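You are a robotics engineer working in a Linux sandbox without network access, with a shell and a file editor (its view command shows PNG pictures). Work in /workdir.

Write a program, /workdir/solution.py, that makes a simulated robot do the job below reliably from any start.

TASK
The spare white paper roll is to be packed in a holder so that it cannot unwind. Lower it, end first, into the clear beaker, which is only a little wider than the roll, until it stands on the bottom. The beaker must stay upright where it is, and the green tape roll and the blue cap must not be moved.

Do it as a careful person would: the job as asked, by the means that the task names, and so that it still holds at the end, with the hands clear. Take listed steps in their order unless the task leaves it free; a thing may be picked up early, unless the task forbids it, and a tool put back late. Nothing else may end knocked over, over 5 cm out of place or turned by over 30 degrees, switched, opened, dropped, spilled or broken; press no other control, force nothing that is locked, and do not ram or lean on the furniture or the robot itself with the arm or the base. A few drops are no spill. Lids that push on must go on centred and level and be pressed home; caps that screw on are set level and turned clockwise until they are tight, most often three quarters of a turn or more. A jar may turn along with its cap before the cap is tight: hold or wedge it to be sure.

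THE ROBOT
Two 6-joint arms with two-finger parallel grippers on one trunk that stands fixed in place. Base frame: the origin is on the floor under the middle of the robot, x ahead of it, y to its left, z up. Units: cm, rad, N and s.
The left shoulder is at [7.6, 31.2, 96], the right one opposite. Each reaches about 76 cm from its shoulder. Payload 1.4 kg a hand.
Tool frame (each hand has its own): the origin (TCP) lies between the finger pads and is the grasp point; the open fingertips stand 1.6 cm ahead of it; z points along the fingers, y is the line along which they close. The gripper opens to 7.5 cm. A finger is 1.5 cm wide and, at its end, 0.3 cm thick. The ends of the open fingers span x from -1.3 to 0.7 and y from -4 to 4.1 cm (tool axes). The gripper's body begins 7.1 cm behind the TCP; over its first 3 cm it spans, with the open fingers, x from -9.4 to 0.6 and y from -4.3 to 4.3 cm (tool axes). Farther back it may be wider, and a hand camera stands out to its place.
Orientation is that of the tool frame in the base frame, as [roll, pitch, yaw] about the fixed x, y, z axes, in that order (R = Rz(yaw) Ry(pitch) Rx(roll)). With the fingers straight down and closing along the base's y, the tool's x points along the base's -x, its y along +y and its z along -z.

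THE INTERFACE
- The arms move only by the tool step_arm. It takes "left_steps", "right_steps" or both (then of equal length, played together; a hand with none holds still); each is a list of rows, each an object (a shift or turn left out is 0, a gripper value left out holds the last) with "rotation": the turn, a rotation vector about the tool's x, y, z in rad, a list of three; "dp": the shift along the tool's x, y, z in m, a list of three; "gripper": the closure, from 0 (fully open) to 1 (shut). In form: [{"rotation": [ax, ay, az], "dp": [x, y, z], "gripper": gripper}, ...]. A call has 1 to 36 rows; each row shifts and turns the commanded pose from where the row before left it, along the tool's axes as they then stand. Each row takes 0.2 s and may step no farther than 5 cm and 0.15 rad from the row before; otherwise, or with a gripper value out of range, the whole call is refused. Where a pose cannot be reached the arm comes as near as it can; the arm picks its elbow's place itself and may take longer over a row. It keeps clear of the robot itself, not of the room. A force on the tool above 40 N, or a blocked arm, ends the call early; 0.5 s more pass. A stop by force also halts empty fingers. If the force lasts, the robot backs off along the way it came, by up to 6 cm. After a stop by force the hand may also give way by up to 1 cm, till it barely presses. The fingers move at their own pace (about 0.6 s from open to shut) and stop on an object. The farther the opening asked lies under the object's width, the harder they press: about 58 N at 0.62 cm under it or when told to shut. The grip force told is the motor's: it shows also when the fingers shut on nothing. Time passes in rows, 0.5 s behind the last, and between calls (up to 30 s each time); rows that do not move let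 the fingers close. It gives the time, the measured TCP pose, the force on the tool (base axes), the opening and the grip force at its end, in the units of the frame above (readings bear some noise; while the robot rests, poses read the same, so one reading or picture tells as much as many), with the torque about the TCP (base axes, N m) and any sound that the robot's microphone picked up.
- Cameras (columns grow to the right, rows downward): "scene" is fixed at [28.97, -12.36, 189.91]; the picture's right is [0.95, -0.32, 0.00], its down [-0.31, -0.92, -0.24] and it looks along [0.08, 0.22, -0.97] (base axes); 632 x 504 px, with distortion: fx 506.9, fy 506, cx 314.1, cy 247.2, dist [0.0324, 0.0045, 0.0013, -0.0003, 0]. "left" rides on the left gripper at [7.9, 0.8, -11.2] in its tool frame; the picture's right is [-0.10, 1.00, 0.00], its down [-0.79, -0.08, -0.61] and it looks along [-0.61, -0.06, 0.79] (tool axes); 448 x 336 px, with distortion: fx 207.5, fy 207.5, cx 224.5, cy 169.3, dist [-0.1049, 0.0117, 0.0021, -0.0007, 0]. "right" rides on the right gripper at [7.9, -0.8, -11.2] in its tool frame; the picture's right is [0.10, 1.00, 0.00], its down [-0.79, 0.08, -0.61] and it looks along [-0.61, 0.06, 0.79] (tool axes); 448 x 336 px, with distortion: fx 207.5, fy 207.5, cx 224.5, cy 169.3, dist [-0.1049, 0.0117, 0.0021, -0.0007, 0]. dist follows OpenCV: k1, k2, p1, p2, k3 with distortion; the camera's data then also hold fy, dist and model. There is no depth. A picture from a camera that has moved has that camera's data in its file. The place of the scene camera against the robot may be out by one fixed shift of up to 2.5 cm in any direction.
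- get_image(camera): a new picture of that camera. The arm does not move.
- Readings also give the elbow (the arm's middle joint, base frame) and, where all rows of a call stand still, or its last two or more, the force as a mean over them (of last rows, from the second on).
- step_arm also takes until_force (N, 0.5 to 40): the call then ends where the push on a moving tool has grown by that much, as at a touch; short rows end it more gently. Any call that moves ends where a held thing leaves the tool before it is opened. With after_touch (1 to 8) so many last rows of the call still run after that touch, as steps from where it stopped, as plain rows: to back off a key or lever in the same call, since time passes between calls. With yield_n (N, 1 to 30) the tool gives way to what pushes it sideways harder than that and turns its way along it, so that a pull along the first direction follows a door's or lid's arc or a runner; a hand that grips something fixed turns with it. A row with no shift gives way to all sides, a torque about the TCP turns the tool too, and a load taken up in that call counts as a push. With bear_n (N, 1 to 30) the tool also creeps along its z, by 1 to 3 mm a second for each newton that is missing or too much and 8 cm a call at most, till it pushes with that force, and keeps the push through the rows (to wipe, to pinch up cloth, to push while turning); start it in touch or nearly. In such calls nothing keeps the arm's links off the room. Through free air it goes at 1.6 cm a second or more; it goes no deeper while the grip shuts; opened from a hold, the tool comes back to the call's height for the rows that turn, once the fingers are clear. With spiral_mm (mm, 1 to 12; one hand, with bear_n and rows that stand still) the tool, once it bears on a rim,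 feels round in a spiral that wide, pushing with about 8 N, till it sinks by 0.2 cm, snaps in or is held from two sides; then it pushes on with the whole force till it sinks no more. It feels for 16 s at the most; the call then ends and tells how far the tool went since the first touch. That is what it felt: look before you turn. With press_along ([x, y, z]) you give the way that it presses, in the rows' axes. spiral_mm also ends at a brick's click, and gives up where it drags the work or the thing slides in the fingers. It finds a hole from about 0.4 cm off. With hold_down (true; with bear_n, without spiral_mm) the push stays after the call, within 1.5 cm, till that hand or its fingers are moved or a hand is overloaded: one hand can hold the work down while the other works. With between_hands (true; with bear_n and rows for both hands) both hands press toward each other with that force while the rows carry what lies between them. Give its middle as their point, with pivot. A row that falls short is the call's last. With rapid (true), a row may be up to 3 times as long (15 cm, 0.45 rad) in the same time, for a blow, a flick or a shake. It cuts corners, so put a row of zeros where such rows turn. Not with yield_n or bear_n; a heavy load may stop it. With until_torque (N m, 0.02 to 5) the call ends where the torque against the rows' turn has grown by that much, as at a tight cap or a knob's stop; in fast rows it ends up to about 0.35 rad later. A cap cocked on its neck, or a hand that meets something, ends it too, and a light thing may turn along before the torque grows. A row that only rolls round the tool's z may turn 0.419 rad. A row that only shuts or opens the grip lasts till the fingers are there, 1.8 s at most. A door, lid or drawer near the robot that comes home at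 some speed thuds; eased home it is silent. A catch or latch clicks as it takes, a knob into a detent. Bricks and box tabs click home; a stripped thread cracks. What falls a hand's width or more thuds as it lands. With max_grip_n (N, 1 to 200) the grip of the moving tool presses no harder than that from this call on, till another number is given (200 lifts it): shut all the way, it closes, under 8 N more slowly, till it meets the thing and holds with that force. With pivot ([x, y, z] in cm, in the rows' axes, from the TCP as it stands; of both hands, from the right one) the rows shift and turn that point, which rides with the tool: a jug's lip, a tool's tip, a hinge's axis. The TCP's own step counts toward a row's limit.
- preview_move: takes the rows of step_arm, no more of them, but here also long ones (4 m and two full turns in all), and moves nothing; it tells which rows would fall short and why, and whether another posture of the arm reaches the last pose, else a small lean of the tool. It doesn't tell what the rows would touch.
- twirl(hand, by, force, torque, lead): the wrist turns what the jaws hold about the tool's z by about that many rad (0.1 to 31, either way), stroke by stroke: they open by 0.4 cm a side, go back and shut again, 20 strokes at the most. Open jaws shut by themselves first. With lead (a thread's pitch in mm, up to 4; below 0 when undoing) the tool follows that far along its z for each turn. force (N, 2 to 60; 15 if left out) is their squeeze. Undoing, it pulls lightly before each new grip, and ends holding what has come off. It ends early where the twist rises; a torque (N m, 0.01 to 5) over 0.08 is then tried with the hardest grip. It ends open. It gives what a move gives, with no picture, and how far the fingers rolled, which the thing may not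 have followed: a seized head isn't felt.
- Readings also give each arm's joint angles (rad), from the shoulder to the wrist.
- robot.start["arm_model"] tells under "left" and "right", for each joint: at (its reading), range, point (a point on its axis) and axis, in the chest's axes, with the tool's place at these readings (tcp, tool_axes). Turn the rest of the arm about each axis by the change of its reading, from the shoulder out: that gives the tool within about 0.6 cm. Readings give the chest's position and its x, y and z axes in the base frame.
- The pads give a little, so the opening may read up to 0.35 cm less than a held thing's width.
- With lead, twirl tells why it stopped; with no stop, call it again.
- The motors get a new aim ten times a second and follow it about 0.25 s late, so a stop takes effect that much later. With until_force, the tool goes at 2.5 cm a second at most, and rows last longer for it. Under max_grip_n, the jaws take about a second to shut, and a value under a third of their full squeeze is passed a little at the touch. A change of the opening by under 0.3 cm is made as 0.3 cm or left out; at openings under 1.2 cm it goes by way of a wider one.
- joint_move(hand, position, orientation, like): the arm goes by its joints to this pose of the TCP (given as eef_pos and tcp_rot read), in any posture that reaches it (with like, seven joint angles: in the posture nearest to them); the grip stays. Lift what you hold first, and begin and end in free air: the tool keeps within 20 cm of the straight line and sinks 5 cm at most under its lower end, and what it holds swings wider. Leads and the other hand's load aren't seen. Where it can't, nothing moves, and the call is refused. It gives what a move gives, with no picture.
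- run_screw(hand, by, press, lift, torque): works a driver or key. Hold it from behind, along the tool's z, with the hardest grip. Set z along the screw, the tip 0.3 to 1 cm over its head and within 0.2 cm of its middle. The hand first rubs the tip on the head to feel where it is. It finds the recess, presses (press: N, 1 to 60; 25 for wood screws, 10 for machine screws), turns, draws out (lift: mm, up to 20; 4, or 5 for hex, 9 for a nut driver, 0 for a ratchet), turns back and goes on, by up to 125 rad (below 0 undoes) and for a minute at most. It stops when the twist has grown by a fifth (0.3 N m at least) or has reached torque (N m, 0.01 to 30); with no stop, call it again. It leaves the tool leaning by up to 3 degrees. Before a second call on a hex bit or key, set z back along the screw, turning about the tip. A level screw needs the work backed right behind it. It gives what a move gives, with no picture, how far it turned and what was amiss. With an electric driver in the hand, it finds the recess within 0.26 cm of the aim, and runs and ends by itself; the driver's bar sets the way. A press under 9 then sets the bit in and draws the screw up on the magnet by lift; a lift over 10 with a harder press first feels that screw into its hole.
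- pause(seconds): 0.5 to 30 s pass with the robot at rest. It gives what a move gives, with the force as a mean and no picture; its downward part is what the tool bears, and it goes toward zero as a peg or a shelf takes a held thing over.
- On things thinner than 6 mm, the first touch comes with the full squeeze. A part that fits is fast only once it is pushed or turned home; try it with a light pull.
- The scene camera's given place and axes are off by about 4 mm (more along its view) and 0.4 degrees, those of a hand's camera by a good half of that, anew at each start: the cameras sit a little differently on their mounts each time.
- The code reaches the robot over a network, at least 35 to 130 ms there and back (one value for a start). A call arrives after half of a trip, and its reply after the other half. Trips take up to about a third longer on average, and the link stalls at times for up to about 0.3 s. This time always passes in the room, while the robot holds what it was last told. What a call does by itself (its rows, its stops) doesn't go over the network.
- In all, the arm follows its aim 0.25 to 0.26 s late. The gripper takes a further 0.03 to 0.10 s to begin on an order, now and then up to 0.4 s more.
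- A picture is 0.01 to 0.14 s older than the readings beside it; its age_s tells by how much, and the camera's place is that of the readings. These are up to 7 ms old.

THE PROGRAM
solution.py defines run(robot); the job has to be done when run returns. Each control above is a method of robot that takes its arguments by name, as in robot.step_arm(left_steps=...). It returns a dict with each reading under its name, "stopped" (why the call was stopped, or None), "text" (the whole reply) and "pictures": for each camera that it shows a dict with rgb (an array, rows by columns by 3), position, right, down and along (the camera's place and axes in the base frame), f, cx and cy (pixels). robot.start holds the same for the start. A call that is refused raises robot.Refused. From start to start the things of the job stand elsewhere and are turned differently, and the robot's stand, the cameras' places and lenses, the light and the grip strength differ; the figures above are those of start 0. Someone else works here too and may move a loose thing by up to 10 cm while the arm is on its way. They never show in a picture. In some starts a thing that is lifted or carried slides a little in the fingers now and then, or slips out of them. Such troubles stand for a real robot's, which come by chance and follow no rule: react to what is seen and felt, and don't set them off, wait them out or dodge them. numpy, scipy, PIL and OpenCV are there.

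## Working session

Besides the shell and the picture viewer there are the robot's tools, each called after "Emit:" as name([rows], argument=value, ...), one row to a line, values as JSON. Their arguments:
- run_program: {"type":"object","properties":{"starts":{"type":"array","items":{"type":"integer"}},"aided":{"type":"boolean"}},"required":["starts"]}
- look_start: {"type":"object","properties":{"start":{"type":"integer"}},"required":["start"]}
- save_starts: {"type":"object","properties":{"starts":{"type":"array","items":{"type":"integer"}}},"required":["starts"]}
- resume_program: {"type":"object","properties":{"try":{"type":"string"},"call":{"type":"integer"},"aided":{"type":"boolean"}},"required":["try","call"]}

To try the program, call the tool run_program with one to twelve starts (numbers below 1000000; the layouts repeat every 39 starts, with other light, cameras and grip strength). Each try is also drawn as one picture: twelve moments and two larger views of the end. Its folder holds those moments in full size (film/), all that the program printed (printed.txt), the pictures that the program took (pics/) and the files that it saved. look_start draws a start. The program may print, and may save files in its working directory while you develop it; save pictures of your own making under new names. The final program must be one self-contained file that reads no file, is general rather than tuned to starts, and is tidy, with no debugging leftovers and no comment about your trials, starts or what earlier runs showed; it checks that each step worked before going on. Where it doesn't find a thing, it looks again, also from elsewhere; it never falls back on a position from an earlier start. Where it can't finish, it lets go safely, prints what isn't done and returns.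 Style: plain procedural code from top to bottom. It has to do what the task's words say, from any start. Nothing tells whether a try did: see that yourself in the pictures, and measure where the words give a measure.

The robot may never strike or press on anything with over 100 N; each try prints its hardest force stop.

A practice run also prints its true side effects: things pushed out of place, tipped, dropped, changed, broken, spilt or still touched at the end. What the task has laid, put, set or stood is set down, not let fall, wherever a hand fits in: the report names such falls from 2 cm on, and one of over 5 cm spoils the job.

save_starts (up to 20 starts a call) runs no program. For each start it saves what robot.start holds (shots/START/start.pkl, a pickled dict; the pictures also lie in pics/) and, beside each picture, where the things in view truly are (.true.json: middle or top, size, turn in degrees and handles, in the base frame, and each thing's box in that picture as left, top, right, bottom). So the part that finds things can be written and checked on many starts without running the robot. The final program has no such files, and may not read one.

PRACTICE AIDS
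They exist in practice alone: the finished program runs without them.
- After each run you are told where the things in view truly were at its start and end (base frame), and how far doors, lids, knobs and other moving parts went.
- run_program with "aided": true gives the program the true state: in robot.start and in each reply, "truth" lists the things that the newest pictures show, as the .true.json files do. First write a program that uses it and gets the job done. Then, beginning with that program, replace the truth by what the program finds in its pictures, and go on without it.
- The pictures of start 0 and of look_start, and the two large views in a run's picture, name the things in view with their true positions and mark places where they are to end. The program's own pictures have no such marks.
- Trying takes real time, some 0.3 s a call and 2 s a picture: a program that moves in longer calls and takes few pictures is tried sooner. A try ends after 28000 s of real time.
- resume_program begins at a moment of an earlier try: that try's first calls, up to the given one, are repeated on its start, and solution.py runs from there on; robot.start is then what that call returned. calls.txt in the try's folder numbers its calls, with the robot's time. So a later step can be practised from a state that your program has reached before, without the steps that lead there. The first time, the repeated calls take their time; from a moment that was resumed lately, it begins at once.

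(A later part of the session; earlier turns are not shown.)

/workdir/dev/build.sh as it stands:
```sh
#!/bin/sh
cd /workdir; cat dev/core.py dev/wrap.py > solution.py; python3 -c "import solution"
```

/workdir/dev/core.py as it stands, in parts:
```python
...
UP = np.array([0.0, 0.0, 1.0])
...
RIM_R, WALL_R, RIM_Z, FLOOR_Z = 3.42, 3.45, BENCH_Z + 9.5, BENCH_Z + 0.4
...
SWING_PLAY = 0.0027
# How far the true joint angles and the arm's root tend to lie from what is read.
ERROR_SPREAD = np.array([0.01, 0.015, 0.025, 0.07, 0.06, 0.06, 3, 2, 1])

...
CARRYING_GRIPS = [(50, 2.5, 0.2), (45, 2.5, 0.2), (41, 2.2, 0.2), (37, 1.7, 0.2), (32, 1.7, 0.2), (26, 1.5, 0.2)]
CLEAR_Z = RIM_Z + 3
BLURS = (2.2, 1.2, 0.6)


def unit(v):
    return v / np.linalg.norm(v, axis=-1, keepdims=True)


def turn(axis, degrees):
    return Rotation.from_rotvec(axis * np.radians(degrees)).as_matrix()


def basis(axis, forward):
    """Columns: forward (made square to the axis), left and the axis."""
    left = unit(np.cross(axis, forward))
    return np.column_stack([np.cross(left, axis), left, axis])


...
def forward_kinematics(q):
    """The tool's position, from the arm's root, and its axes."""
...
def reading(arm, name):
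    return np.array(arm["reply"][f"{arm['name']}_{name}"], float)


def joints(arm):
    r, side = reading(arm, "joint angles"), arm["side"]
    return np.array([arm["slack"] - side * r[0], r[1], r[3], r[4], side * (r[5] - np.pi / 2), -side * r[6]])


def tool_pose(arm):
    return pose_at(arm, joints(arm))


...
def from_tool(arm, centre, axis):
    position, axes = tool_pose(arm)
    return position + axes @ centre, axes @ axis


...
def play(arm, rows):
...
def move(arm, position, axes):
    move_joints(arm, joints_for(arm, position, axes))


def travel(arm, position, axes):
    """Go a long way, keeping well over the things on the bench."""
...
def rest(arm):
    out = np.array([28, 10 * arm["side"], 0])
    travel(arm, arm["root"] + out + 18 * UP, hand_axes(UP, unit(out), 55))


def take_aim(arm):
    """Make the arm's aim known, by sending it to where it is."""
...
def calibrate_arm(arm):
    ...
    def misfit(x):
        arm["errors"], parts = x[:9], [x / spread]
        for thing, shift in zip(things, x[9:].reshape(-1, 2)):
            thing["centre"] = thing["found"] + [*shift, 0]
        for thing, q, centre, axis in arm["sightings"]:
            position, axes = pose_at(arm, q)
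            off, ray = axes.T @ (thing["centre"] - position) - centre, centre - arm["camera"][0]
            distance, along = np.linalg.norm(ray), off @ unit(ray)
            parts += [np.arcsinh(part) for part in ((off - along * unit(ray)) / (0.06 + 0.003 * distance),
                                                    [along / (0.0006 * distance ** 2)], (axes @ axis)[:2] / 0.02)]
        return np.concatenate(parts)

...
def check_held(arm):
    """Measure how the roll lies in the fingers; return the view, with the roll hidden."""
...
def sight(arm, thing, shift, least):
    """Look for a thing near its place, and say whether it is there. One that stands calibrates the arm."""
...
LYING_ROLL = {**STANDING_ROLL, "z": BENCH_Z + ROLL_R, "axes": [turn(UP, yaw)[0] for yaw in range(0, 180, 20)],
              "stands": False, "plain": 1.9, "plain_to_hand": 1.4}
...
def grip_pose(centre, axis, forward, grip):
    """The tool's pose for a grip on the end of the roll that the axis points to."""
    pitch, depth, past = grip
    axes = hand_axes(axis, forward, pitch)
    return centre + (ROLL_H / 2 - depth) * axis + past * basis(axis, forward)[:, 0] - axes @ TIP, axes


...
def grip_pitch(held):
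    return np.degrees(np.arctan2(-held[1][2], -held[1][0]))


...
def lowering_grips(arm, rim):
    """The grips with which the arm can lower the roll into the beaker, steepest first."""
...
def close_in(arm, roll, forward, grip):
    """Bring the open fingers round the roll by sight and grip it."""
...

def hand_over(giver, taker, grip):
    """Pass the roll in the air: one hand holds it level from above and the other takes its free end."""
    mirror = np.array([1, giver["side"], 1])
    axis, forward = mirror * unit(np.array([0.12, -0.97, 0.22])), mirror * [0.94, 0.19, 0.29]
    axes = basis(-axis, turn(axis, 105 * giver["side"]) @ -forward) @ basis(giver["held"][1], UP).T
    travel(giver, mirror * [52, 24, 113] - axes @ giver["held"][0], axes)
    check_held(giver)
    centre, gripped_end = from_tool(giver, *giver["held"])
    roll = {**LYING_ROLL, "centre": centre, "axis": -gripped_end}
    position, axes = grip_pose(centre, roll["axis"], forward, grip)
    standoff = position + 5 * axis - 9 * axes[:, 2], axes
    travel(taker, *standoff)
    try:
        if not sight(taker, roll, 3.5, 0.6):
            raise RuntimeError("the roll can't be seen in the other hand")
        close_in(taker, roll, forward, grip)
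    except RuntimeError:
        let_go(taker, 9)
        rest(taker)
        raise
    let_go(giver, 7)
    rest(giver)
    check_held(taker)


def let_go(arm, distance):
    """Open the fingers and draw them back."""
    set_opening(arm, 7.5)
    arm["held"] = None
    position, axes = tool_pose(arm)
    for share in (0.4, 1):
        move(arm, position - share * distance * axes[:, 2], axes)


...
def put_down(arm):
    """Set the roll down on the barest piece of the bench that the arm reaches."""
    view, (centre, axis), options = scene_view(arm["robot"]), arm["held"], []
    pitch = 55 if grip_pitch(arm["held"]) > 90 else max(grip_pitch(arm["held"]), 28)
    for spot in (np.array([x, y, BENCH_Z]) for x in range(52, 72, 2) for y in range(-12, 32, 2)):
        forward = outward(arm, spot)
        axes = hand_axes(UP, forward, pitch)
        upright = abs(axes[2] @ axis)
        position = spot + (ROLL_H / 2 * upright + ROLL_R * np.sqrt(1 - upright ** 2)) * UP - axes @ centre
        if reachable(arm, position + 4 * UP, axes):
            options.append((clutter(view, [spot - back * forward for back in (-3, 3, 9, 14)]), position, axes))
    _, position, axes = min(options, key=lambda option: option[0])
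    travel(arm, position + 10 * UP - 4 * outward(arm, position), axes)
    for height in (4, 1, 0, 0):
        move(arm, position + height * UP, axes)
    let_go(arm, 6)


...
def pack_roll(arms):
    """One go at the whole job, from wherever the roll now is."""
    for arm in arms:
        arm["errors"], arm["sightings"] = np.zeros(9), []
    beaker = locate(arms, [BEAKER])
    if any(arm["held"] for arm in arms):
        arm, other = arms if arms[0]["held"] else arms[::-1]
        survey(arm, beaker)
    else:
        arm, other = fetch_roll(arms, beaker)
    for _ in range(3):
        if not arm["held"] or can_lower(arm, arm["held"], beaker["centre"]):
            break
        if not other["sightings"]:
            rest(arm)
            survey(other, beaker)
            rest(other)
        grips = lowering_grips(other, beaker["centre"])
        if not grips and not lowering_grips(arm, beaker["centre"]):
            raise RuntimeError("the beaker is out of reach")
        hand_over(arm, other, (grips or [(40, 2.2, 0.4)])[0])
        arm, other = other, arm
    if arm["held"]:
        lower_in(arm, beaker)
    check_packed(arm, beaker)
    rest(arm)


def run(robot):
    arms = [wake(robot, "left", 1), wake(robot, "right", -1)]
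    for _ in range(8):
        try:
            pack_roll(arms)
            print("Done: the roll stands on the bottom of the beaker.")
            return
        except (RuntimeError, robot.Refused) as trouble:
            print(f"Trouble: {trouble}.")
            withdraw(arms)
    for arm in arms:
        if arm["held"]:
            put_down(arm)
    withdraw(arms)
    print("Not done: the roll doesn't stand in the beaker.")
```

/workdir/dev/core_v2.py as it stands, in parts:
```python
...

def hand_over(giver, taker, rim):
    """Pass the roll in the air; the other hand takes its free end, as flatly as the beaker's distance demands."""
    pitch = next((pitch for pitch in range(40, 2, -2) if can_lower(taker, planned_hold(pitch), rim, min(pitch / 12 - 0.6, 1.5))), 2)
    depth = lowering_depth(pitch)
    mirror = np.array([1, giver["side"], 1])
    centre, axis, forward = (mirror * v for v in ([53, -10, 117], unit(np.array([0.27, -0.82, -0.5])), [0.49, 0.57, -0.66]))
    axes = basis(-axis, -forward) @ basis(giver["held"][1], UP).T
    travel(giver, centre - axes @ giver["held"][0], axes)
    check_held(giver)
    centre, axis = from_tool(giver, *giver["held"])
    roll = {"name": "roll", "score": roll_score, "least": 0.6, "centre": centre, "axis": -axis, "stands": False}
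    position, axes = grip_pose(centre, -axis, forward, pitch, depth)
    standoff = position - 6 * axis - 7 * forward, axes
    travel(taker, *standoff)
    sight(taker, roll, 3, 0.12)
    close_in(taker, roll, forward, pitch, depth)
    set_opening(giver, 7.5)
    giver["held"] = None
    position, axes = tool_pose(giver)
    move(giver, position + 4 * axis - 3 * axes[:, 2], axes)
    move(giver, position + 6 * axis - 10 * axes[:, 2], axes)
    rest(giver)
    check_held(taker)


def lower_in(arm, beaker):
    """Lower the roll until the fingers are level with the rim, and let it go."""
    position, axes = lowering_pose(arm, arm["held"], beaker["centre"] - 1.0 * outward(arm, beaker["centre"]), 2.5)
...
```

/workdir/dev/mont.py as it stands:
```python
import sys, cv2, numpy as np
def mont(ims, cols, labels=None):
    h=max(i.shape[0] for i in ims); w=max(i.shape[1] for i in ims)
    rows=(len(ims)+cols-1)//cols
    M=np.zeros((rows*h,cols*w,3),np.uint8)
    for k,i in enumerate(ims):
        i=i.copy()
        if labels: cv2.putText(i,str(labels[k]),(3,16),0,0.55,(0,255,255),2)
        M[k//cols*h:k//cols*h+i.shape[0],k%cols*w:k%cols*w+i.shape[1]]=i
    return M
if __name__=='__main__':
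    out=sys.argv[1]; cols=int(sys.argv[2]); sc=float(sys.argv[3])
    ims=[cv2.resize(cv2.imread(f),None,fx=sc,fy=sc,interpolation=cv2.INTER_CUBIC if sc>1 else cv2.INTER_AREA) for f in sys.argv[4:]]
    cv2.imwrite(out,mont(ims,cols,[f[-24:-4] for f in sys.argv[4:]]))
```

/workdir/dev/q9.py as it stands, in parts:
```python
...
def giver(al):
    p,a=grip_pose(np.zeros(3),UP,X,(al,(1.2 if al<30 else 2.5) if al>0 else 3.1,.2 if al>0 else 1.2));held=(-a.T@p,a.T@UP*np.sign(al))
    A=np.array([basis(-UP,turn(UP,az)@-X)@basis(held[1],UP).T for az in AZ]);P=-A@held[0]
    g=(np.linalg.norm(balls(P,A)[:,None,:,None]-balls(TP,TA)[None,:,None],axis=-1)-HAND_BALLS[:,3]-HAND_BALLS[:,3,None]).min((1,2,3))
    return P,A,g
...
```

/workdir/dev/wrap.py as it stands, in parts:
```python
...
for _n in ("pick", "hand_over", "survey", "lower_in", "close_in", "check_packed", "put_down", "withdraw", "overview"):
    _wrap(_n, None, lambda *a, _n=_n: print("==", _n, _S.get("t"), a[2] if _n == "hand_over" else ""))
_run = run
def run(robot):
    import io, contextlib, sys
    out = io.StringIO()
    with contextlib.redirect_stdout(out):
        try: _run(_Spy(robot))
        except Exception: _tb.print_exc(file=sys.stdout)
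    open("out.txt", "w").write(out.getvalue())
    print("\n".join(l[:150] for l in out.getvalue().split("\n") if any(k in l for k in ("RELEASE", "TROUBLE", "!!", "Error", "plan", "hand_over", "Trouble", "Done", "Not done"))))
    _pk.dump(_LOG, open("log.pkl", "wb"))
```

```bash
cd /workdir/dev; cp core.py core_v3.py; python3 - <<'E'
s=open('core.py').read()
a=s.index('def hand_over('); b=s.index('def let_go(')
s=s[:a]+'''def hand_over(giver, taker, rim):
    """Pass the roll in the air: the other hand takes its free end, if it can with a grip for lowering."""
    facing = 35 < grip_pitch(giver["held"]) < 62
    grip = next((grip for grip in lowering_grips(taker, rim) if facing and grip[0] < 35), PASSING_GRIP)
    *place, twist = FACE_TO_FACE if facing else CROSSWISE
    centre, axis, forward = np.array(place) * [1, giver["side"], 1]
    axes = basis(-unit(axis), turn(unit(axis), twist * giver["side"]) @ -forward) @ basis(giver["held"][1], UP).T
    travel(giver, centre - axes @ giver["held"][0], axes)
    check_held(giver)
    centre, gripped_end = from_tool(giver, *giver["held"])
    roll = {**LYING_ROLL, "centre": centre, "axis": -gripped_end}
    position, axes = grip_pose(centre, roll["axis"], forward, grip)
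    travel(taker, position + 2 * axis - 6 * axes[:, 2], axes)
    try:
        if not sight(taker, roll, 3, 0.6):
            raise RuntimeError("the roll can't be seen in the other hand")
        close_in(taker, roll, forward, grip)
    except RuntimeError:
        let_go(taker)
        rest(taker)
        raise
    let_go(giver)
    rest(giver)
    check_held(taker)


'''+s[b:]
s=s.replace('''def let_go(arm, distance):''','def let_go(arm):').replace('''    for share in (0.4, 1):
        move(arm, position - share * distance * axes[:, 2], axes)''','''    for back in (3, 6.5):
        move(arm, position - back * axes[:, 2], axes)''').replace("let_go(arm, 6)","let_go(arm)")
s=s.replace('''        grips = lowering_grips(other, beaker["centre"])
        if not grips and not lowering_grips(arm, beaker["centre"]):
            raise RuntimeError("the beaker is out of reach")
        hand_over(arm, other, (grips or [(40, 2.2, 0.4)])[0])
''','''        if not any(lowering_grips(hand, beaker["centre"]) for hand in arms):
            raise RuntimeError("the beaker is out of reach")
        hand_over(arm, other, beaker["centre"])
''')
s=s.replace('''CLEAR_Z = RIM_Z + 3
''','''PASSING_GRIP = (42, 2.2, 0.2)
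# Where the left hand passes the roll on: its centre, its free end, the taker's direction and the giver's turn round it.
FACE_TO_FACE = (53, -10, 117), (0.27, -0.82, -0.5), (0.49, 0.57, -0.66), 0
CROSSWISE = (52, 24, 113), (0.12, -0.97, 0.22), (0.94, 0.19, 0.29), 105
CLEAR_Z = RIM_Z + 3
''')
s=s.replace('''# How far the true joint angles and the arm's root tend to lie from what is read.
ERROR_SPREAD = np.array([0.01, 0.015, 0.025, 0.07, 0.06, 0.06, 3, 2, 1])''','''# How far the true joint angles may lie from their readings, and the arm's root from where the scene camera has it.
# With the hand pointing down, these errors turn it but shift it by a few millimetres only.
ERROR_SPREAD = np.array([0.02, 0.045, 0.055, 0.055, 0.045, 0.055, 1.5, 1.5, 0.5])
HAND_DOWN, HAND_DOWN_SPREAD = np.array([0, 0.15, 2.05, 0.95, 0, 0]), 0.45''')
s=s.replace('''        arm["errors"], parts = x[:9], [x / spread]
''','''        arm["errors"] = x[:9]
        parts = [x / spread, (forward_kinematics(HAND_DOWN + x[:6])[0] - forward_kinematics(HAND_DOWN)[0]) / HAND_DOWN_SPREAD]
''')
s=s.replace("for _ in range(8):\n        try:","for _ in range(ATTEMPTS):\n        try:").replace("BLURS = (2.2, 1.2, 0.6)\n","BLURS = (2.2, 1.2, 0.6)\nATTEMPTS = 8\n")
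open('core.py','w').write(s)
w=open('wrap.py').read()
w=w.replace('a[2] if _n == "hand_over" else ""','a[3] if _n == "close_in" else ""').replace('"hand_over", "Trouble"','"close_in", "Trouble"').replace("_run = run\n","ATTEMPTS = 3\n_run = run\n")
open('wrap.py','w').write(w)
E
sh build.sh
```

```text
(no output)
```

Emit:
run_program(starts=[20,14,12,22,28,7], aided=true)

```text
start 20: the program ran to its end; ended at 530 s after 185 calls; force stops 0; side effects: none; picture: runs/016_start20/film.png
truly, at the start (base frame, cm): paper roll middle [61.8, 8.4, 92.8], turned 8.0 degrees; lab beaker middle [79.8, -7.6, 94.7], turned 26.0 degrees; insulating tape middle [76.0, 13.9, 90.9], turned 164.0 degrees; cap middle [68.0, 27.7, 91.3], turned -90.0 degrees
truly, at the end (base frame, cm): paper roll middle [50.7, 17.3, 92.8], turned -163.0 degrees; lab beaker middle [79.9, -7.6, 94.7], turned 26.0 degrees; insulating tape middle [76.0, 13.9, 90.9], turned 164.0 degrees; cap middle [68.0, 27.7, 91.3], turned -90.0 degrees
  plan (array([ 0.93, -0.36,  0.  ]), (50, 2.5, 0.2))
== close_in 166.5 (50, 2.5, 0.2)
== close_in 214.8 (2, 1.05, -0.3)
Trouble: the right hand doesn't get to its place.
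  !! not seen beaker (0.9, 0.55) # 32
Trouble: the beaker isn't where it was expected.
Trouble: the right hand doesn't get to its place.
Not done: the roll doesn't stand in the beaker.

start 14: the program ran to its end; ended at 322 s after 114 calls; force stops 0; side effects: none; picture: runs/016_start14/film.png
truly, at the start (base frame, cm): paper roll middle [59.8, 20.6, 92.8], turned 103.0 degrees; lab beaker middle [80.3, -8.6, 94.7], turned -115.0 degrees; insulating tape middle [80.6, 25.4, 90.9], turned 169.0 degrees; cap middle [68.5, 21.5, 91.3], turned -90.0 degrees
truly, at the end (base frame, cm): paper roll middle [80.3, -8.9, 93.2], turned 83.0 degrees; lab beaker middle [80.3, -8.6, 94.7], turned -115.0 degrees; insulating tape middle [80.6, 25.4, 90.9], turned 169.0 degrees; cap middle [68.5, 21.5, 91.3], turned -90.0 degrees; blue crate middle [60.5, -63.5, 95.2], turned -90.0 degrees
  plan (array([ 0.98, -0.18,  0.  ]), (50, 2.5, 0.2))
== close_in 161.9 (50, 2.5, 0.2)
== close_in 210.8 (2, 1.05, 0.2)
  RELEASE roll-rim [ 0.08 -0.12 -1.37] tilts 180 0 fall 4.9 meant [ 0.01  0.01 -1.41] depth 1.01
Done: the roll stands on the bottom of the beaker.

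start 12: the program ran to its end; ended at 334 s after 118 calls; force stops 0; side effects: none; picture: runs/016_start12/film.png
truly, at the start (base frame, cm): paper roll middle [61.0, 14.4, 92.8], turned -151.0 degrees; lab beaker middle [78.0, -4.1, 94.7], turned -27.0 degrees; insulating tape middle [78.5, 9.8, 90.9], turned -14.0 degrees; cap middle [73.0, 21.5, 91.3], turned -90.0 degrees; blue crate middle [60.5, -63.5, 95.2], turned -90.0 degrees
truly, at the end (base frame, cm): paper roll middle [78.2, -4.4, 93.2], turned -25.0 degrees; lab beaker middle [78.0, -4.1, 94.7], turned -27.0 degrees; insulating tape middle [78.5, 9.8, 90.9], turned -14.0 degrees; cap middle [73.0, 21.5, 91.3], turned -90.0 degrees; blue crate middle [60.5, -63.5, 95.2], turned -90.0 degrees
  plan (array([ 0.96, -0.28,  0.  ]), (50, 2.5, 0.2))
== close_in 168.5 (50, 2.5, 0.2)
== close_in 211.8 (4, 1.2, 0.2)
  RELEASE roll-rim [ 0.02 -0.21 -1.27] tilts 179 0 fall 5.0 meant [ 0.05 -0.11 -1.25] depth 1.32
Done: the roll stands on the bottom of the beaker.

start 22: the program ran to its end; ended at 332 s after 116 calls; force stops 0; side effects: none; picture: runs/016_start22/film.png
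truly, at the start (base frame, cm): paper roll middle [65.4, 19.4, 92.8], turned 120.0 degrees; lab beaker middle [76.2, -3.2, 94.7], turned 55.0 degrees; insulating tape middle [85.6, 22.8, 90.9], turned -118.0 degrees; cap middle [75.5, 26.5, 91.3], turned -90.0 degrees
truly, at the end (base frame, cm): paper roll middle [76.4, -3.1, 93.2], turned 72.0 degrees; lab beaker middle [76.3, -3.6, 94.7], turned 63.0 degrees; insulating tape middle [85.6, 22.8, 90.9], turned -118.0 degrees; cap middle [75.5, 26.5, 91.3], turned -90.0 degrees; blue crate middle [65.5, -58.5, 95.2], turned -90.0 degrees
  plan (array([ 0.99, -0.17,  0.  ]), (50, 2.5, 0.2))
== close_in 169.1 (50, 2.5, 0.2)
== close_in 220.4 (8, 1.2, 0.2)
  RELEASE roll-rim [ 0.19  0.04 -1.67] tilts 179 0 fall 4.6 meant [ 0.   -0.   -1.79] depth 1.03
Done: the roll stands on the bottom of the beaker.

start 28: the program ran to its end; ended at 330 s after 110 calls; force stops 0; side effects: none; picture: runs/016_start28/film.png
truly, at the start (base frame, cm): paper roll middle [59.3, 30.2, 92.8], turned 102.0 degrees; lab beaker middle [77.3, -0.2, 94.7], turned -118.0 degrees; insulating tape middle [80.6, 35.1, 90.9], turned 146.0 degrees; cap middle [68.0, 29.4, 91.3], turned -90.0 degrees; blue crate middle [65.5, -48.5, 95.2], turned -90.0 degrees
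truly, at the end (base frame, cm): paper roll middle [77.1, -0.7, 93.2], turned 103.0 degrees; lab beaker middle [77.3, -0.3, 94.7], turned -119.0 degrees; insulating tape middle [80.6, 35.1, 90.9], turned 146.0 degrees; cap middle [68.0, 29.4, 91.3], turned -90.0 degrees; blue crate middle [65.5, -48.5, 95.2], turned -90.0 degrees
  plan (array([1.  , 0.01, 0.  ]), (50, 2.5, 0.2))
== close_in 167.0 (50, 2.5, 0.2)
== close_in 213.9 (2, 1.05, 0.2)
  RELEASE roll-rim [ 0.09 -0.22 -1.77] tilts 177 0 fall 4.5 meant [-0.14  0.01 -1.8 ] depth 0.88
Done: the roll stands on the bottom of the beaker.

start 7: the program ran to its end; ended at 499 s after 171 calls; force stops 0; side effects: none; picture: runs/016_start7/film.png
truly, at the start (base frame, cm): paper roll middle [69.5, 15.9, 92.8], turned -2.0 degrees; lab beaker middle [58.2, -3.0, 94.7], turned 10.0 degrees; insulating tape middle [74.2, 2.6, 90.9], turned 149.0 degrees; cap middle [63.0, 15.6, 91.3], turned -90.0 degrees; blue crate middle [60.5, -53.5, 95.2], turned -90.0 degrees
truly, at the end (base frame, cm): paper roll middle [58.2, -3.1, 93.2], turned -163.0 degrees; lab beaker middle [58.2, -3.0, 94.7], turned 10.0 degrees; insulating tape middle [74.2, 2.6, 90.9], turned 149.0 degrees; cap middle [63.0, 15.6, 91.3], turned -90.0 degrees; blue crate middle [60.5, -53.5, 95.2], turned -90.0 degrees
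  plan (array([ 0.98, -0.22,  0.  ]), (41, 2.2, 0.2))
== close_in 151.5 (41, 2.2, 0.2)
   !! stopped stopped in row 6 (left hand): the held thing left the tool; the commanded pose is now the measured one
Trouble: the left arm was stopped: stopped in row 6 (left hand): the held thing left the tool; the commanded pose is now the measured one.
  plan (array([ 0.98, -0.22,  0.  ]), (41, 2.2, 0.2))
== close_in 331.0 (41, 2.2, 0.2)
== close_in 378.0 (34, 1.2, 0.2)
  RELEASE roll-rim [-0.3  -0.13 -1.27] tilts 178 0 fall 5.0 meant [-0.02  0.05 -1.28] depth 1.47
Done: the roll stands on the bottom of the beaker.
```

```bash
cd /workdir; sed -n '/== survey 9/,$p' runs/016_start20/out.txt | cut -c1-420 | head -90
```

```text
(no output)
```

```bash
cd /workdir; cat runs/016_start20/out.txt | cut -c1-420 | sed -n 15,105p
```

```text
  plan (array([ 0.93, -0.36,  0.  ]), (50, 2.5, 0.2))
== survey 103.1 
  fit#9 right beak s=2.64 at [80.31 -7.47 96.87] moved [-0.35  0.24 -2.63] daxis [ 0.09 -0.01 -0.  ] err [ 0.33  0.04 -2.63]
     errors [ 0.05 -2.29  1.77 -2.28  0.15 -1.51] [-0.07 -0.13  0.04] thing [80.65 -7.75 99.5 ]
  fit#10 right beak s=2.65 at [81.53 -7.85 99.99] moved [ 0.88 -0.11  0.49] daxis [-0.03 -0.01 -0.  ] err [ 1.55 -0.34  0.49]
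     errors [ 0.51 -1.95  1.54 -2.39 -1.15 -1.13] [-0.47 -0.18  0.15] thing [80.69 -7.74 99.5 ]
== pick 152.8 
== close_in 166.5 (50, 2.5, 0.2)
  settle [58.26  9.47 99.38] [0.34] first [-0.14 -0.18 -0.26] last [-0.14 -0.18 -0.26] F [ 8.4 -3.6  3.7] q3 0.94 pitch 50.0
  fit#11 left roll s=2.55 at [62.23  7.88 92.85] moved [-0.01 -0.06 -0.  ] daxis [-0.01 -0.01 -0.  ] err [ 0.43 -0.52  0.02]
     errors [ 0.59  0.58 -0.76  0.9  -1.36 -2.47] [-0.01 -0.38  0.23] thing [62.22  7.92 92.85]
  settle [60.04  8.76 97.08] [0.19] first [-0.16  0.07  0.09] last [-0.16  0.07  0.09] F [-6.4  1.8 -1.4] q3 0.88 pitch 50.0
  fit#12 left roll s=2.27 at [62.23  7.9  92.83] moved [ 0.01 -0.02 -0.02] daxis [-0. -0. -0.] err [ 0.43 -0.5   0.  ]
     errors [ 0.63  0.58 -0.76  0.9  -1.48 -2.45] [-0.01 -0.38  0.24] thing [62.21  7.92 92.85]
  settle [61.83  8.06 94.78] [0.35, 0.26, 0.42, 0.53, 0.03] first [ 0.16 -0.1   0.3 ] last [-0.01  0.   -0.03] F [13.2 -4.7  2.4] q3 0.79 pitch 50.0
  fit#13 left roll s=1.80 at [62.04  7.69 92.87] moved [-0.17 -0.23  0.02] daxis [ 0.   -0.01 -0.  ] err [ 0.24 -0.71  0.04]
     errors [ 0.82  0.44 -0.6   0.85 -2.05 -2.14] [-0.03 -0.36  0.19] thing [62.13  7.91 92.85]
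  opening 6 6.01
  opening 0 5.37
  fit#14 left roll s=1.66 at [62.23  7.97 92.91] moved [ 0.05 -0.05  0.06] daxis [-0.01  0.   -0.  ] err [ 0.33 -0.63 -0.02]
  held left [ 0.83 -0.03  1.65] pitch 50.3 depth 2.63 w 5.37 t 186.9
  fit#15 left roll s=1.51 at [ 61.25   8.42 105.19] moved [-0.03 -0.02  0.  ] daxis [ 0.02 -0.01  0.  ] err [ 0.45 -0.68  0.06]
  held left [ 0.84 -0.03  1.63] pitch 49.1 depth 2.63 w 5.37 t 190.2
== hand_over 190.2 
  fit#16 left roll s=2.01 at [ 52.97  -9.92 116.92] moved [-0.01  0.07 -0.05] daxis [ 0.  0. -0.] err [ 0.77 -0.92  0.49]
  held left [ 0.87 -0.04  1.56] pitch 49.3 depth 2.67 w 5.37 t 200.9
  fit#17 right roll s=1.91 at [ 52.32  -8.95 116.14] moved [-0.65  0.97 -0.77] daxis [-0.05 -0.01 -0.01] err [ 0.12  0.15 -0.19]
== close_in 214.8 (2, 1.05, -0.3)
  settle [ 49.09 -15.5  120.09] [0.28] first [-0.23  0.11  0.12] last [-0.23  0.11  0.12] F [ 6.8 -1.1  6.2] q3 0.89 pitch 40.6
  fit#18 right roll s=1.93 at [ 52.21  -9.05 116.03] moved [-0.11 -0.1  -0.11] daxis [-0.01  0.01 -0.02] err [ 0.11  0.05 -0.2 ]
  settle [ 50.43 -13.85 118.01] [0.1] first [-0.06  0.02  0.08] last [-0.06  0.02  0.08] F [ 1.6 -1.6  2.2] q3 0.98 pitch 40.5
  fit#19 right roll s=1.91 at [ 52.38  -9.17 115.99] moved [ 0.17 -0.12 -0.04] daxis [-0.02  0.   -0.01] err [ 0.28 -0.07 -0.24]
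  settle [ 52.04 -12.21 116.02] [0.07] first [ 0.01  0.01 -0.07] last [ 0.01  0.01 -0.07] F [-0.6 -1.2  1.1] q3 1.03 pitch 40.5
  fit#20 right roll s=1.85 at [ 52.4   -9.18 116.1 ] moved [ 0.02 -0.01  0.11] daxis [-0.  0. -0.] err [ 0.3  -0.08 -0.13]
  opening 6 6.01
  opening 0 5.35
  fit#21 right roll s=1.73 at [ 52.4   -9.21 116.02] moved [ 0.08 -0.04 -0.03] daxis [-0.  0. -0.] err [ 0.3  -0.11 -0.11]
  held right [2.42 0.06 1.7 ] pitch 1.7 depth 0.98 w 5.35 t 230.9
  opening 7.5 7.48
  fit#22 right roll s=1.91 at [ 52.36  -9.24 116.04] moved [ 0.02 -0.03  0.05] daxis [ 0.01  0.02 -0.02] err [ 0.26 -0.14  0.21]
  held right [2.42 0.05 1.66] pitch 0.1 depth 0.98 w 5.35 t 255.2
== lower_in 255.2 
  fit#23 right roll s=2.02 at [ 73.63  -9.83 104.92] moved [0.04 0.03 0.02] daxis [-0. -0. -0.] err [ 1.03 -0.23  0.19]
  held right [2.4  0.02 1.7 ] pitch 0.4 depth 1.00 w 5.35 t 269.7
  FAILED settle [ 78.54  -8.37 106.48] [[0.32, 0.22, -1.66], [-0.25, 0.0, 3.21]] F [-3.4 -0.7 -0.2] q [ 0.28  1.28  0.31 -0.12  0.02  0.02] goal [ 0.28  1.26  0.41 -0.16  0.02  0.02] aim [ 0.28  1.23  0.42 -0.19  0.01  0.01] sag [  0.84   0.46  -0.1  -22.62  -2.19  -0.36]
Trouble: the right hand doesn't get to its place.
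== withdraw 278.7 
  opening 7.5 7.48
  scan#25 beaker_score [80.64 -7.76 99.5 ] [ 0. -0.  1.] s=1.37 err [ 0.66 -0.25 -0.  ]
== survey 305.1 
  fit#26 right roll s=1.99 at [ 70.68  -4.67 112.  ] moved [-0.06  0.03  0.03] daxis [-0. -0. -0.] err [ 1.58 -0.17 -1.53]
  held right [2.44 0.03 1.65] pitch 0.5 depth 0.96 w 5.35 t 325.1
  fit#27 right beak s=2.65 at [80.3  -7.47 97.12] moved [-0.34  0.29 -2.38] daxis [ 0.09 -0.01 -0.  ] err [ 0.32  0.04 -2.38]
     errors [ 0.05 -2.09  1.63 -2.12  0.14 -1.52] [-0.04 -0.14  0.03] thing [80.65 -7.75 99.5 ]
  fit#28 right roll s=2.19 at [ 76.95 -10.83 109.5 ] moved [ 0.01  0.01 -0.01] daxis [-0. -0.  0.] err [ 1.85 -0.23  0.37]
  held right [2.44 0.   1.66] pitch 0.7 depth 0.96 w 5.35 t 337.6
  fit#29 right beak s=2.59 at [81.54 -7.8  99.81] moved [ 0.9  -0.06  0.31] daxis [-0.02 -0.01 -0.  ] err [ 1.56 -0.29  0.31]
     errors [ 0.6  -1.66  1.33 -2.16 -1.42 -0.99] [-0.6  -0.22  0.14] thing [80.71 -7.74 99.5 ]
== lower_in 337.6 
  fit#30 right roll s=1.94 at [ 73.75  -9.81 105.97] moved [0.05 0.02 0.05] daxis [0.01 0.   0.  ] err [ 0.95 -0.21  0.04]
  held right [2.4  0.01 1.72] pitch 0.3 depth 1.00 w 5.35 t 351.3
  settle [ 78.47  -8.41 106.49] [0.51] first [ 0.22 -0.16 -0.44] last [ 0.22 -0.16 -0.44] F [ 7.2  2.3 -0.3] q3 0.41 pitch -6.7
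  fit#31 right roll s=1.88 at [ 80.58  -8.01 103.86] moved [ 0. -0.  0.] daxis [ 0. -0. -0.] err [ 2.08  0.19 -0.77]
  held right [ 2.39 -0.    1.73] pitch 0.3 depth 1.00 w 5.35 t 359.4
  fit#32 right beak s=0.54 at [81.07 -7.81 99.27] moved [ 0.36 -0.08 -0.23] daxis [ 0.    0.01 -0.  ] err [ 1.09 -0.3  -0.23]
  !! not seen beaker (0.9, 0.55) # 32
Trouble: the beaker isn't where it was expected.
== withdraw 359.4 
  opening 7.5 7.48
  scan#34 beaker_score [80.64 -7.76 99.5 ] [-0.  0.  1.] s=1.37 err [ 0.66 -0.24 -0.  ]
== survey 387.9 
  fit#35 right roll s=1.93 at [ 70.72  -4.85 112.03] moved [-0.09  0.03  0.03] daxis [-0. -0. -0.] err [ 1.52 -0.05 -1.6 ]
  held right [2.45 0.03 1.65] pitch 0.4 depth 0.95 w 5.35 t 408.3
  fit#36 right beak s=2.71 at [80.26 -7.39 97.07] moved [-0.38  0.37 -2.43] daxis [ 0.09 -0.01 -0.  ] err [ 0.28  0.13 -2.43]
     errors [ 0.01 -2.14  1.67 -2.18  0.13 -1.31] [-0.01 -0.2   0.03] thing [80.64 -7.73 99.5 ]
  fit#37 right roll s=2.17 at [ 76.82 -11.01 109.4 ] moved [0.   0.01 0.  ] daxis [-0. -0.  0.] err [ 1.92 -0.41  0.37]
  held right [ 2.44 -0.    1.65] pitch 0.7 depth 0.96 w 5.35 t 421.3
  fit#38 right beak s=2.55 at [81.54 -8.05 99.86] moved [ 0.9  -0.32  0.36] daxis [-0.02 -0.01 -0.  ] err [ 1.56 -0.54  0.36]
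     errors [ 0.62 -1.66  1.35 -2.19 -1.4  -0.85] [-0.61 -0.12  0.11] thing [80.7  -7.74 99.5 ]
== lower_in 421.3 
  fit#39 right roll s=2.05 at [ 73.4   -9.81 106.64] moved [ 0.01 -0.    0.02] daxis [ 0. -0.  0.] err [ 0.9   0.09 -0.19]
  held right [ 2.43 -0.    1.66] pitch 0.6 depth 0.97 w 5.35 t 434.3
  settle [ 78.53  -8.38 106.51] [1.75, 0.25] first [ 0.32  0.06 -1.72] last [ 0.09 -0.04 -0.23] F [ 3.7  0.6 -1.1] q3 0.40 pitch -6.4
  fit#40 right roll s=1.92 at [ 80.46  -7.87 104.05] moved [ 0.01  0.   -0.  ] daxis [ 0. -0.  0.] err [2.46 0.53 0.62]
  held right [ 2.43 -0.    1.66] pitch 0.4 depth 0.97 w 5.35 t 442.9
  fit#41 right beak s=0.74 at [81.38 -7.69 99.75] moved [0.67 0.05 0.25] daxis [ 0.    0.02 -0.  ] err [ 1.4  -0.18  0.25]
     errors [ 0.84 -1.42  1.38 -2.74 -2.09 -0.65] [-0.8  -0.18  0.08] thing [80.73 -7.74 99.5 ]
  settle [ 78.54  -8.37 105.81] [0.2] first [ 0.09  0.06 -0.16] last [ 0.09  0.06 -0.16] F [ 5.3  1.9 -0.4] q3 0.38 pitch -6.6
  settle [ 78.54  -8.37 105.21] [0.25] first [0.04 0.05 0.24] last [0.04 0.05 0.24] F [ 6.1  2.8 -2. ] q3 0.41 pitch -6.6
  settle [ 78.63  -8.34 104.5 ] [1.07, 0.53, 0.37] first [-0.01  0.03  1.07] last [ 0.07  0.07 -0.36] F [-7.9 -1.7 -1. ] q3 0.36 pitch -5.6
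  FAILED settle [ 78.7   -8.32 103.77] [[-0.03, 0.03, 1.55], [-0.04, 0.02, 1.19], [0.14, 0.08, 0.48], [-0.08, 0.01, 2.06]] F [-7.9 -1.8  0.5] q [ 0.27  1.28  0.44 -0.25  0.04  0.  ] goal [ 0.27  1.29  0.45 -0.22  0.04  0.01] aim [ 0.27  1.28  0.45 -0.24  0.04  0.  ] sag [-0.74 12.93 -2.29  0.74  1.14  4.26]
```

```bash
cd /workdir; python3 dev/show.py '016_start20:32,41' -f; python3 - <<'E'
import pickle,sys,numpy as np
sys.path.insert(0,'dev'); from core import *
np.set_printoptions(precision=2,suppress=True,linewidth=200)
for run in ('016_start20','016_start14','016_start12','016_start28','016_start22'):
  L=pickle.load(open(f'runs/{run}/log.pkl','rb')); print(run)
  for i,e in enumerate(L):
    if e.get('q') is not None and e['cam']=='right' and e['held'] is not None and e['kind'] in('roll_score','none') and e['true'] is not None:
        c=e['held'][0] if e['kind']=='none' else e['fit'][0]
        p,A=forward_kinematics(e['q']); p=p+[6,-30,96]
        cam=p+A@np.array([7.9,-.8,-11.2])
        print(' ',i,e['q'],'true-read',e['true']-p-A@c,'cam(pic)-cam(q)',np.array(e['pic']['position'])-cam, 'tilt',e['truth']['paper roll']['tilt'])
E
```

```text
016_start20
  21 [0.11 0.41 1.03 1.04 0.57 1.81] true-read [-1.05  0.12  1.13] cam(pic)-cam(q) [-0.05  0.1  -0.06] tilt 59
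  22 [0.11 0.41 1.03 1.04 0.57 1.81] true-read [-1.02  0.14  0.8 ] cam(pic)-cam(q) [ 0.05  0.13 -0.28] tilt 59
  23 [ 0.28  0.8   1.24 -0.5   0.02  0.02] true-read [-1.85  0.08  2.05] cam(pic)-cam(q) [-0.05  0.16 -0.11] tilt 172
  26 [0.26 0.83 0.68 0.34 0.08 1.19] true-read [-1.58  0.17  1.53] cam(pic)-cam(q) [-0.12  0.17 -0.15] tilt 112
  28 [ 0.37  1.04  0.55  0.2  -0.08 -1.18] true-read [-2.07  0.08  1.93] cam(pic)-cam(q) [-0.03  0.06 -0.13] tilt 111
  30 [ 0.28  0.8   1.23 -0.53  0.02  0.01] true-read [-1.9   0.07  1.93] cam(pic)-cam(q) [ 0.02 -0.1  -0.18] tilt 170
  31 [ 0.28  1.28  0.41 -0.18  0.03  0.02] true-read [-2.8  -0.19  2.93] cam(pic)-cam(q) [ 0.01 -0.14 -0.22] tilt 169
  35 [0.26 0.82 0.7  0.32 0.07 1.19] true-read [-1.52  0.05  1.6 ] cam(pic)-cam(q) [-0.08  0.12 -0.18] tilt 112
  37 [ 0.37  1.02  0.57  0.2  -0.08 -1.18] true-read [-2.11  0.15  1.95] cam(pic)-cam(q) [-0.04  0.13 -0.11] tilt 111
  39 [ 0.28  0.78  1.24 -0.53  0.02  0.01] true-read [-1.89 -0.1   2.1 ] cam(pic)-cam(q) [ 0.05 -0.19 -0.11] tilt 170
  40 [ 0.28  1.28  0.4  -0.17  0.03  0.01] true-read [-3.19 -0.38  1.49] cam(pic)-cam(q) [-0.08  0.15 -0.21] tilt 171
016_start14
  21 [0.11 0.44 0.96 1.   0.59 1.79] true-read [-0.15  0.03 -0.44] cam(pic)-cam(q) [-0.07  0.16 -0.09] tilt 59
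  22 [0.11 0.44 0.96 1.   0.59 1.79] true-read [-0.15  0.14 -0.92] cam(pic)-cam(q) [ 0.06  0.22 -0.41] tilt 59
  23 [ 0.28  0.71  1.26 -0.43  0.    0.04] true-read [ 0.06 -0.07 -1.1 ] cam(pic)-cam(q) [-0.04  0.08 -0.21] tilt 179
  24 [ 0.28  1.18  0.47 -0.13  0.    0.04] true-read [ 0.04 -0.08 -1.21] cam(pic)-cam(q) [-0.05  0.12 -0.16] tilt 178
  26 [ 0.27  1.19  0.64 -0.28  0.01  0.04] true-read [ 0.1  -0.15 -1.1 ] cam(pic)-cam(q) [ 0.02 -0.22 -0.17] tilt 180
016_start12
  22 [0.13 0.43 0.93 1.04 0.52 1.81] true-read [-0.36 -0.3  -0.22] cam(pic)-cam(q) [ 0.04 -0.03 -0.1 ] tilt 61
  23 [0.13 0.43 0.93 1.04 0.52 1.81] true-read [-0.46 -0.38 -0.69] cam(pic)-cam(q) [ 0.13 -0.1  -0.37] tilt 61
  24 [ 0.35  0.69  1.28 -0.39 -0.01  0.05] true-read [ 0.04 -0.48 -1.28] cam(pic)-cam(q) [-0.07  0.12 -0.14] tilt 179
  25 [ 0.35  1.11  0.56 -0.12 -0.02  0.04] true-read [ 0.05 -0.5  -1.4 ] cam(pic)-cam(q) [-0.08  0.12 -0.22] tilt 179
  27 [ 0.35  1.12  0.77 -0.34 -0.04  0.04] true-read [ 0.16 -0.58 -1.39] cam(pic)-cam(q) [ 0.04 -0.14 -0.16] tilt 179
016_start28
  21 [0.09 0.37 1.04 1.03 0.55 1.8 ] true-read [-0.16  0.1  -0.63] cam(pic)-cam(q) [ 0.02  0.15 -0.1 ] tilt 60
  22 [0.09 0.37 1.04 1.03 0.55 1.8 ] true-read [-0.21  0.17 -0.77] cam(pic)-cam(q) [ 0.11  0.19 -0.31] tilt 60
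  23 [ 0.39  0.72  1.28 -0.48  0.01  0.05] true-read [ 0.2  -0.19 -0.95] cam(pic)-cam(q) [-0.01  0.17 -0.12] tilt 179
  24 [ 0.39  1.19  0.47 -0.15  0.01  0.05] true-read [ 0.03 -0.19 -1.09] cam(pic)-cam(q) [-0.02  0.22 -0.13] tilt 178
  26 [ 0.39  1.23  0.53 -0.17  0.01  0.06] true-read [ 0.13 -0.46 -1.12] cam(pic)-cam(q) [ 0.11 -0.13 -0.14] tilt 177
016_start22
  21 [0.08 0.4  1.05 0.95 0.66 1.64] true-read [ 0.91 -1.01 -0.32] cam(pic)-cam(q) [-0.08  0.12 -0.03] tilt 60
  22 [0.08 0.4  1.05 0.95 0.66 1.64] true-read [ 0.99 -0.9  -0.66] cam(pic)-cam(q) [ 0.04  0.23 -0.26] tilt 60
  23 [ 0.38  0.63  1.27 -0.24  0.   -0.07] true-read [ 0.42 -0.4  -1.79] cam(pic)-cam(q) [-0.04  0.19 -0.11] tilt 178
  24 [ 0.38  1.11  0.45  0.07  0.   -0.07] true-read [-0.15 -0.65 -2.2 ] cam(pic)-cam(q) [-0.07  0.23 -0.11] tilt 179
  26 [ 0.38  1.06  0.79 -0.22 -0.01 -0.08] true-read [ 0.38 -0.44 -1.97] cam(pic)-cam(q) [ 0.05 -0.08 -0.03] tilt 179
```

View /workdir/dev/m.png

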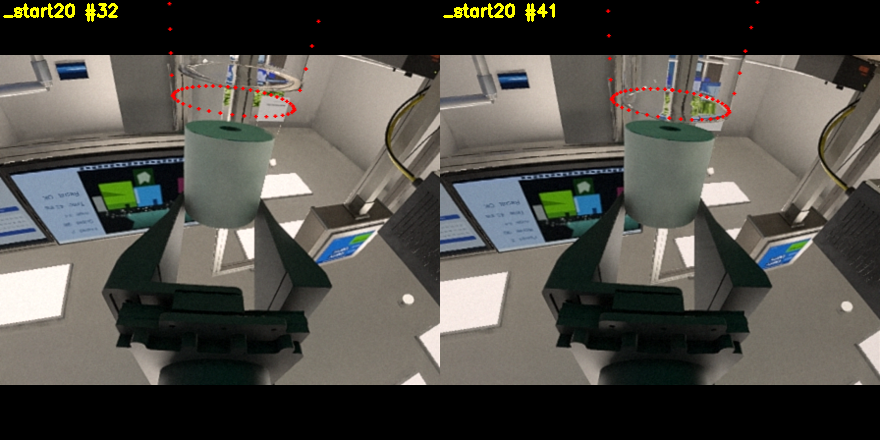

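```bash
cd /workdir; grep -nE " 2(5[0-9]|6[0-9]|7[0-9])\.[0-9] s" runs/016_start20/calls.txt; cat > dev/x1.py <<'E'

np.set_printoptions(precision=2, suppress=True, linewidth=200)
def run(robot):
    arm = {"robot": robot, "name": "right", "side": -1, "root": np.array([6.0, -30.0, 96.0]), "reply": robot.start, "errors": np.zeros(9), "sightings": [], "slack": 0.0, "held": None}
    take_aim(arm); c=np.array([2.42,.03,1.68]); log=[]
    def look(tag):
        q0=joints(arm); r=robot.get_image(camera="right"); arm["reply"]=r if "right_joint angles" in r else arm["reply"]; q=joints(arm)
        t=[x for x in r["truth"] if x["name"]=="paper roll"][0]; p,A=tool_pose(arm)
        print(tag,"aim",arm["aim"][1:4].round(3),"q",np.array2string(q[1:4],precision=3),"dq %.3f"%np.abs(q-q0).max(),"read",p+A@c,"eef-fk",reading(arm,"eef_pos")-p,"true-read",np.array(t["centre"])-p-A@c,"tilt",t["tilt"],"elb",reading(arm,"elbow"))
    def raw(q):
        t=np.linspace(0,1,12); path=[forward_kinematics(arm["aim"]+(q-arm["aim"])*s) for s in t*t*(3-2*t)]
        arm["aim"]=q; play(arm,[{"dp": (a.T @ (y - p) / 100).tolist(), "rotation": Rotation.from_matrix(a.T @ b).as_rotvec().tolist()} for (p, a), (y, b) in zip(path, path[1:])])
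    def Q(el,dz=0):
        s=1.32-dz/77-.49*(el-.24)
        return np.array([.28,s,el,np.pi/2-dz/77-s-el-.03,0,0])
    for el in (1.6,1.2,.9,.7,.55,.45,.38,.3,.38,.45,.55,.7,.9):
        raw(Q(el,3)); look("el %.2f"%el)
    for el in (.9,.42):
      for dz in (6,4,3,2,3,4,5,6):
        raw(Q(el,dz)); look("el %.2f dz %d"%(el,dz))
E
cat dev/core.py dev/x1.py > solution.py
```

```text
81:81 254.2 s step_arm
82:82 255.2 s step_arm
83:83 255.2 s get_image
84:84 263.0 s step_arm
85:85 269.7 s step_arm
86:86 269.8 s get_image
87:87 277.6 s step_arm
88:88 278.7 s step_arm
89:89 279.4 s step_arm
```

Emit:
resume_program(try="016_start20", call=85, aided=true)

```text
start 20: the program ran to its end; ended at 352 s after 59 calls; force stops 0; side effects: roll is still touched; picture: runs/017_start20/film.png
truly, at the start (base frame, cm): paper roll middle [61.8, 8.4, 92.8], turned 8.0 degrees; lab beaker middle [79.8, -7.6, 94.7], turned 26.0 degrees; insulating tape middle [76.0, 13.9, 90.9], turned 164.0 degrees; cap middle [68.0, 27.7, 91.3], turned -90.0 degrees
truly, at the end (base frame, cm): paper roll middle [77.2, -8.9, 108.7], turned 166.0 degrees; lab beaker middle [79.8, -7.6, 94.7], turned 26.0 degrees; insulating tape middle [76.0, 13.9, 90.9], turned 164.0 degrees; cap middle [68.0, 27.7, 91.3], turned -90.0 degrees
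9 111.31]
el 0.90 dz 2 aim [ 0.97  0.9  -0.36] q [ 0.965  0.906 -0.325] dq 0.000 read [ 77.79  -9.18 103.34] eef-fk [ 0.04 -0.04  0.03] true-read [-1.89 -0.02  1.96] tilt 173 elb [ 28.81 -23.41 111.01]
el 0.90 dz 3 aim [ 0.96  0.9  -0.36] q [ 0.965  0.906 -0.325] dq 0.000 read [ 77.79  -9.2  103.34] eef-fk [ 0.02 -0.07 -0.11] true-read [-1.89 -0.    1.76] tilt 173 elb [ 28.81 -23.41 111.01]
el 0.90 dz 4 aim [ 0.94  0.9  -0.36] q [ 0.965  0.906 -0.326] dq 0.000 read [ 77.8   -9.19 103.37] eef-fk [ 0.02 -0.08 -0.04] true-read [-1.9  -0.01  1.83] tilt 173 elb [ 28.81 -23.41 111.01]
el 0.90 dz 5 aim [ 0.93  0.9  -0.36] q [ 0.958  0.908 -0.328] dq 0.000 read [ 77.75  -9.21 103.82] eef-fk [ 0.04 -0.1  -0.06] true-read [-1.85  0.01  1.78] tilt 173 elb [ 28.69 -23.49 111.21]
el 0.90 dz 6 aim [ 0.92  0.9  -0.36] q [ 0.948  0.909 -0.33 ] dq 0.000 read [ 77.67  -9.23 104.55] eef-fk [ 0.01 -0.1   0.05] true-read [-1.87 -0.07  1.95] tilt 172 elb [ 28.49 -23.5  111.4 ]
el 0.42 dz 6 aim [ 1.15  0.42 -0.11] q [ 1.168  0.422 -0.068] dq 0.000 read [ 79.87  -8.6  106.32] eef-fk [ 0.05 -0.12  0.02] true-read [-2.47 -0.2   6.18] tilt 167 elb [ 31.28 -22.7  106.41]
el 0.42 dz 4 aim [ 1.18  0.42 -0.11] q [ 1.173  0.461 -0.105] dq 0.000 read [ 80.1   -8.57 104.93] eef-fk [ 0.   -0.01  0.  ] true-read [-2.7  -0.23  1.67] tilt 172 elb [ 31.31 -22.69 106.19]
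el 0.42 dz 3 aim [ 1.19  0.42 -0.11] q [ 1.194  0.436 -0.087] dq 0.000 read [ 80.19  -8.5  104.15] eef-fk [ 0.02 -0.08 -0.07] true-read [-2.79 -0.3   1.55] tilt 173 elb [ 31.5 -22.6 105.7]
el 0.42 dz 2 aim [ 1.21  0.42 -0.11] q [ 1.19   0.478 -0.11 ] dq 0.000 read [ 80.21  -8.5  102.92] eef-fk [ 0.02 -0.09 -0.12] true-read [-2.81 -0.3   1.48] tilt 174 elb [ 31.5 -22.7 105.8]
el 0.42 dz 3 aim [ 1.19  0.42 -0.11] q [ 1.189  0.478 -0.108] dq 0.000 read [ 80.19  -8.5  102.94] eef-fk [ 0.03 -0.13  0.01] true-read [-2.89 -0.3   1.76] tilt 174 elb [ 31.5  -22.69 105.92]
el 0.42 dz 4 aim [ 1.18  0.42 -0.11] q [ 1.185  0.442 -0.084] dq 0.000 read [ 80.1   -8.53 104.45] eef-fk [ 0.02 -0.1   0.07] true-read [-2.9  -0.37  1.65] tilt 173 elb [ 31.4  -22.7  105.89]
el 0.42 dz 5 aim [ 1.17  0.42 -0.11] q [ 1.175  0.436 -0.082] dq 0.000 read [ 80.    -8.56 105.45] eef-fk [ 0.04 -0.14  0.11] true-read [-2.8  -0.34  1.65] tilt 172 elb [ 31.31 -22.72 106.21]
el 0.42 dz 6 aim [ 1.15  0.42 -0.11] q [ 1.15   0.447 -0.093] dq 0.000 read [ 79.81  -8.61 107.05] eef-fk [ 0.03 -0.08 -0.  ] true-read [-2.61 -0.29  1.65] tilt 171 elb [ 31.09 -22.81 106.79]
```

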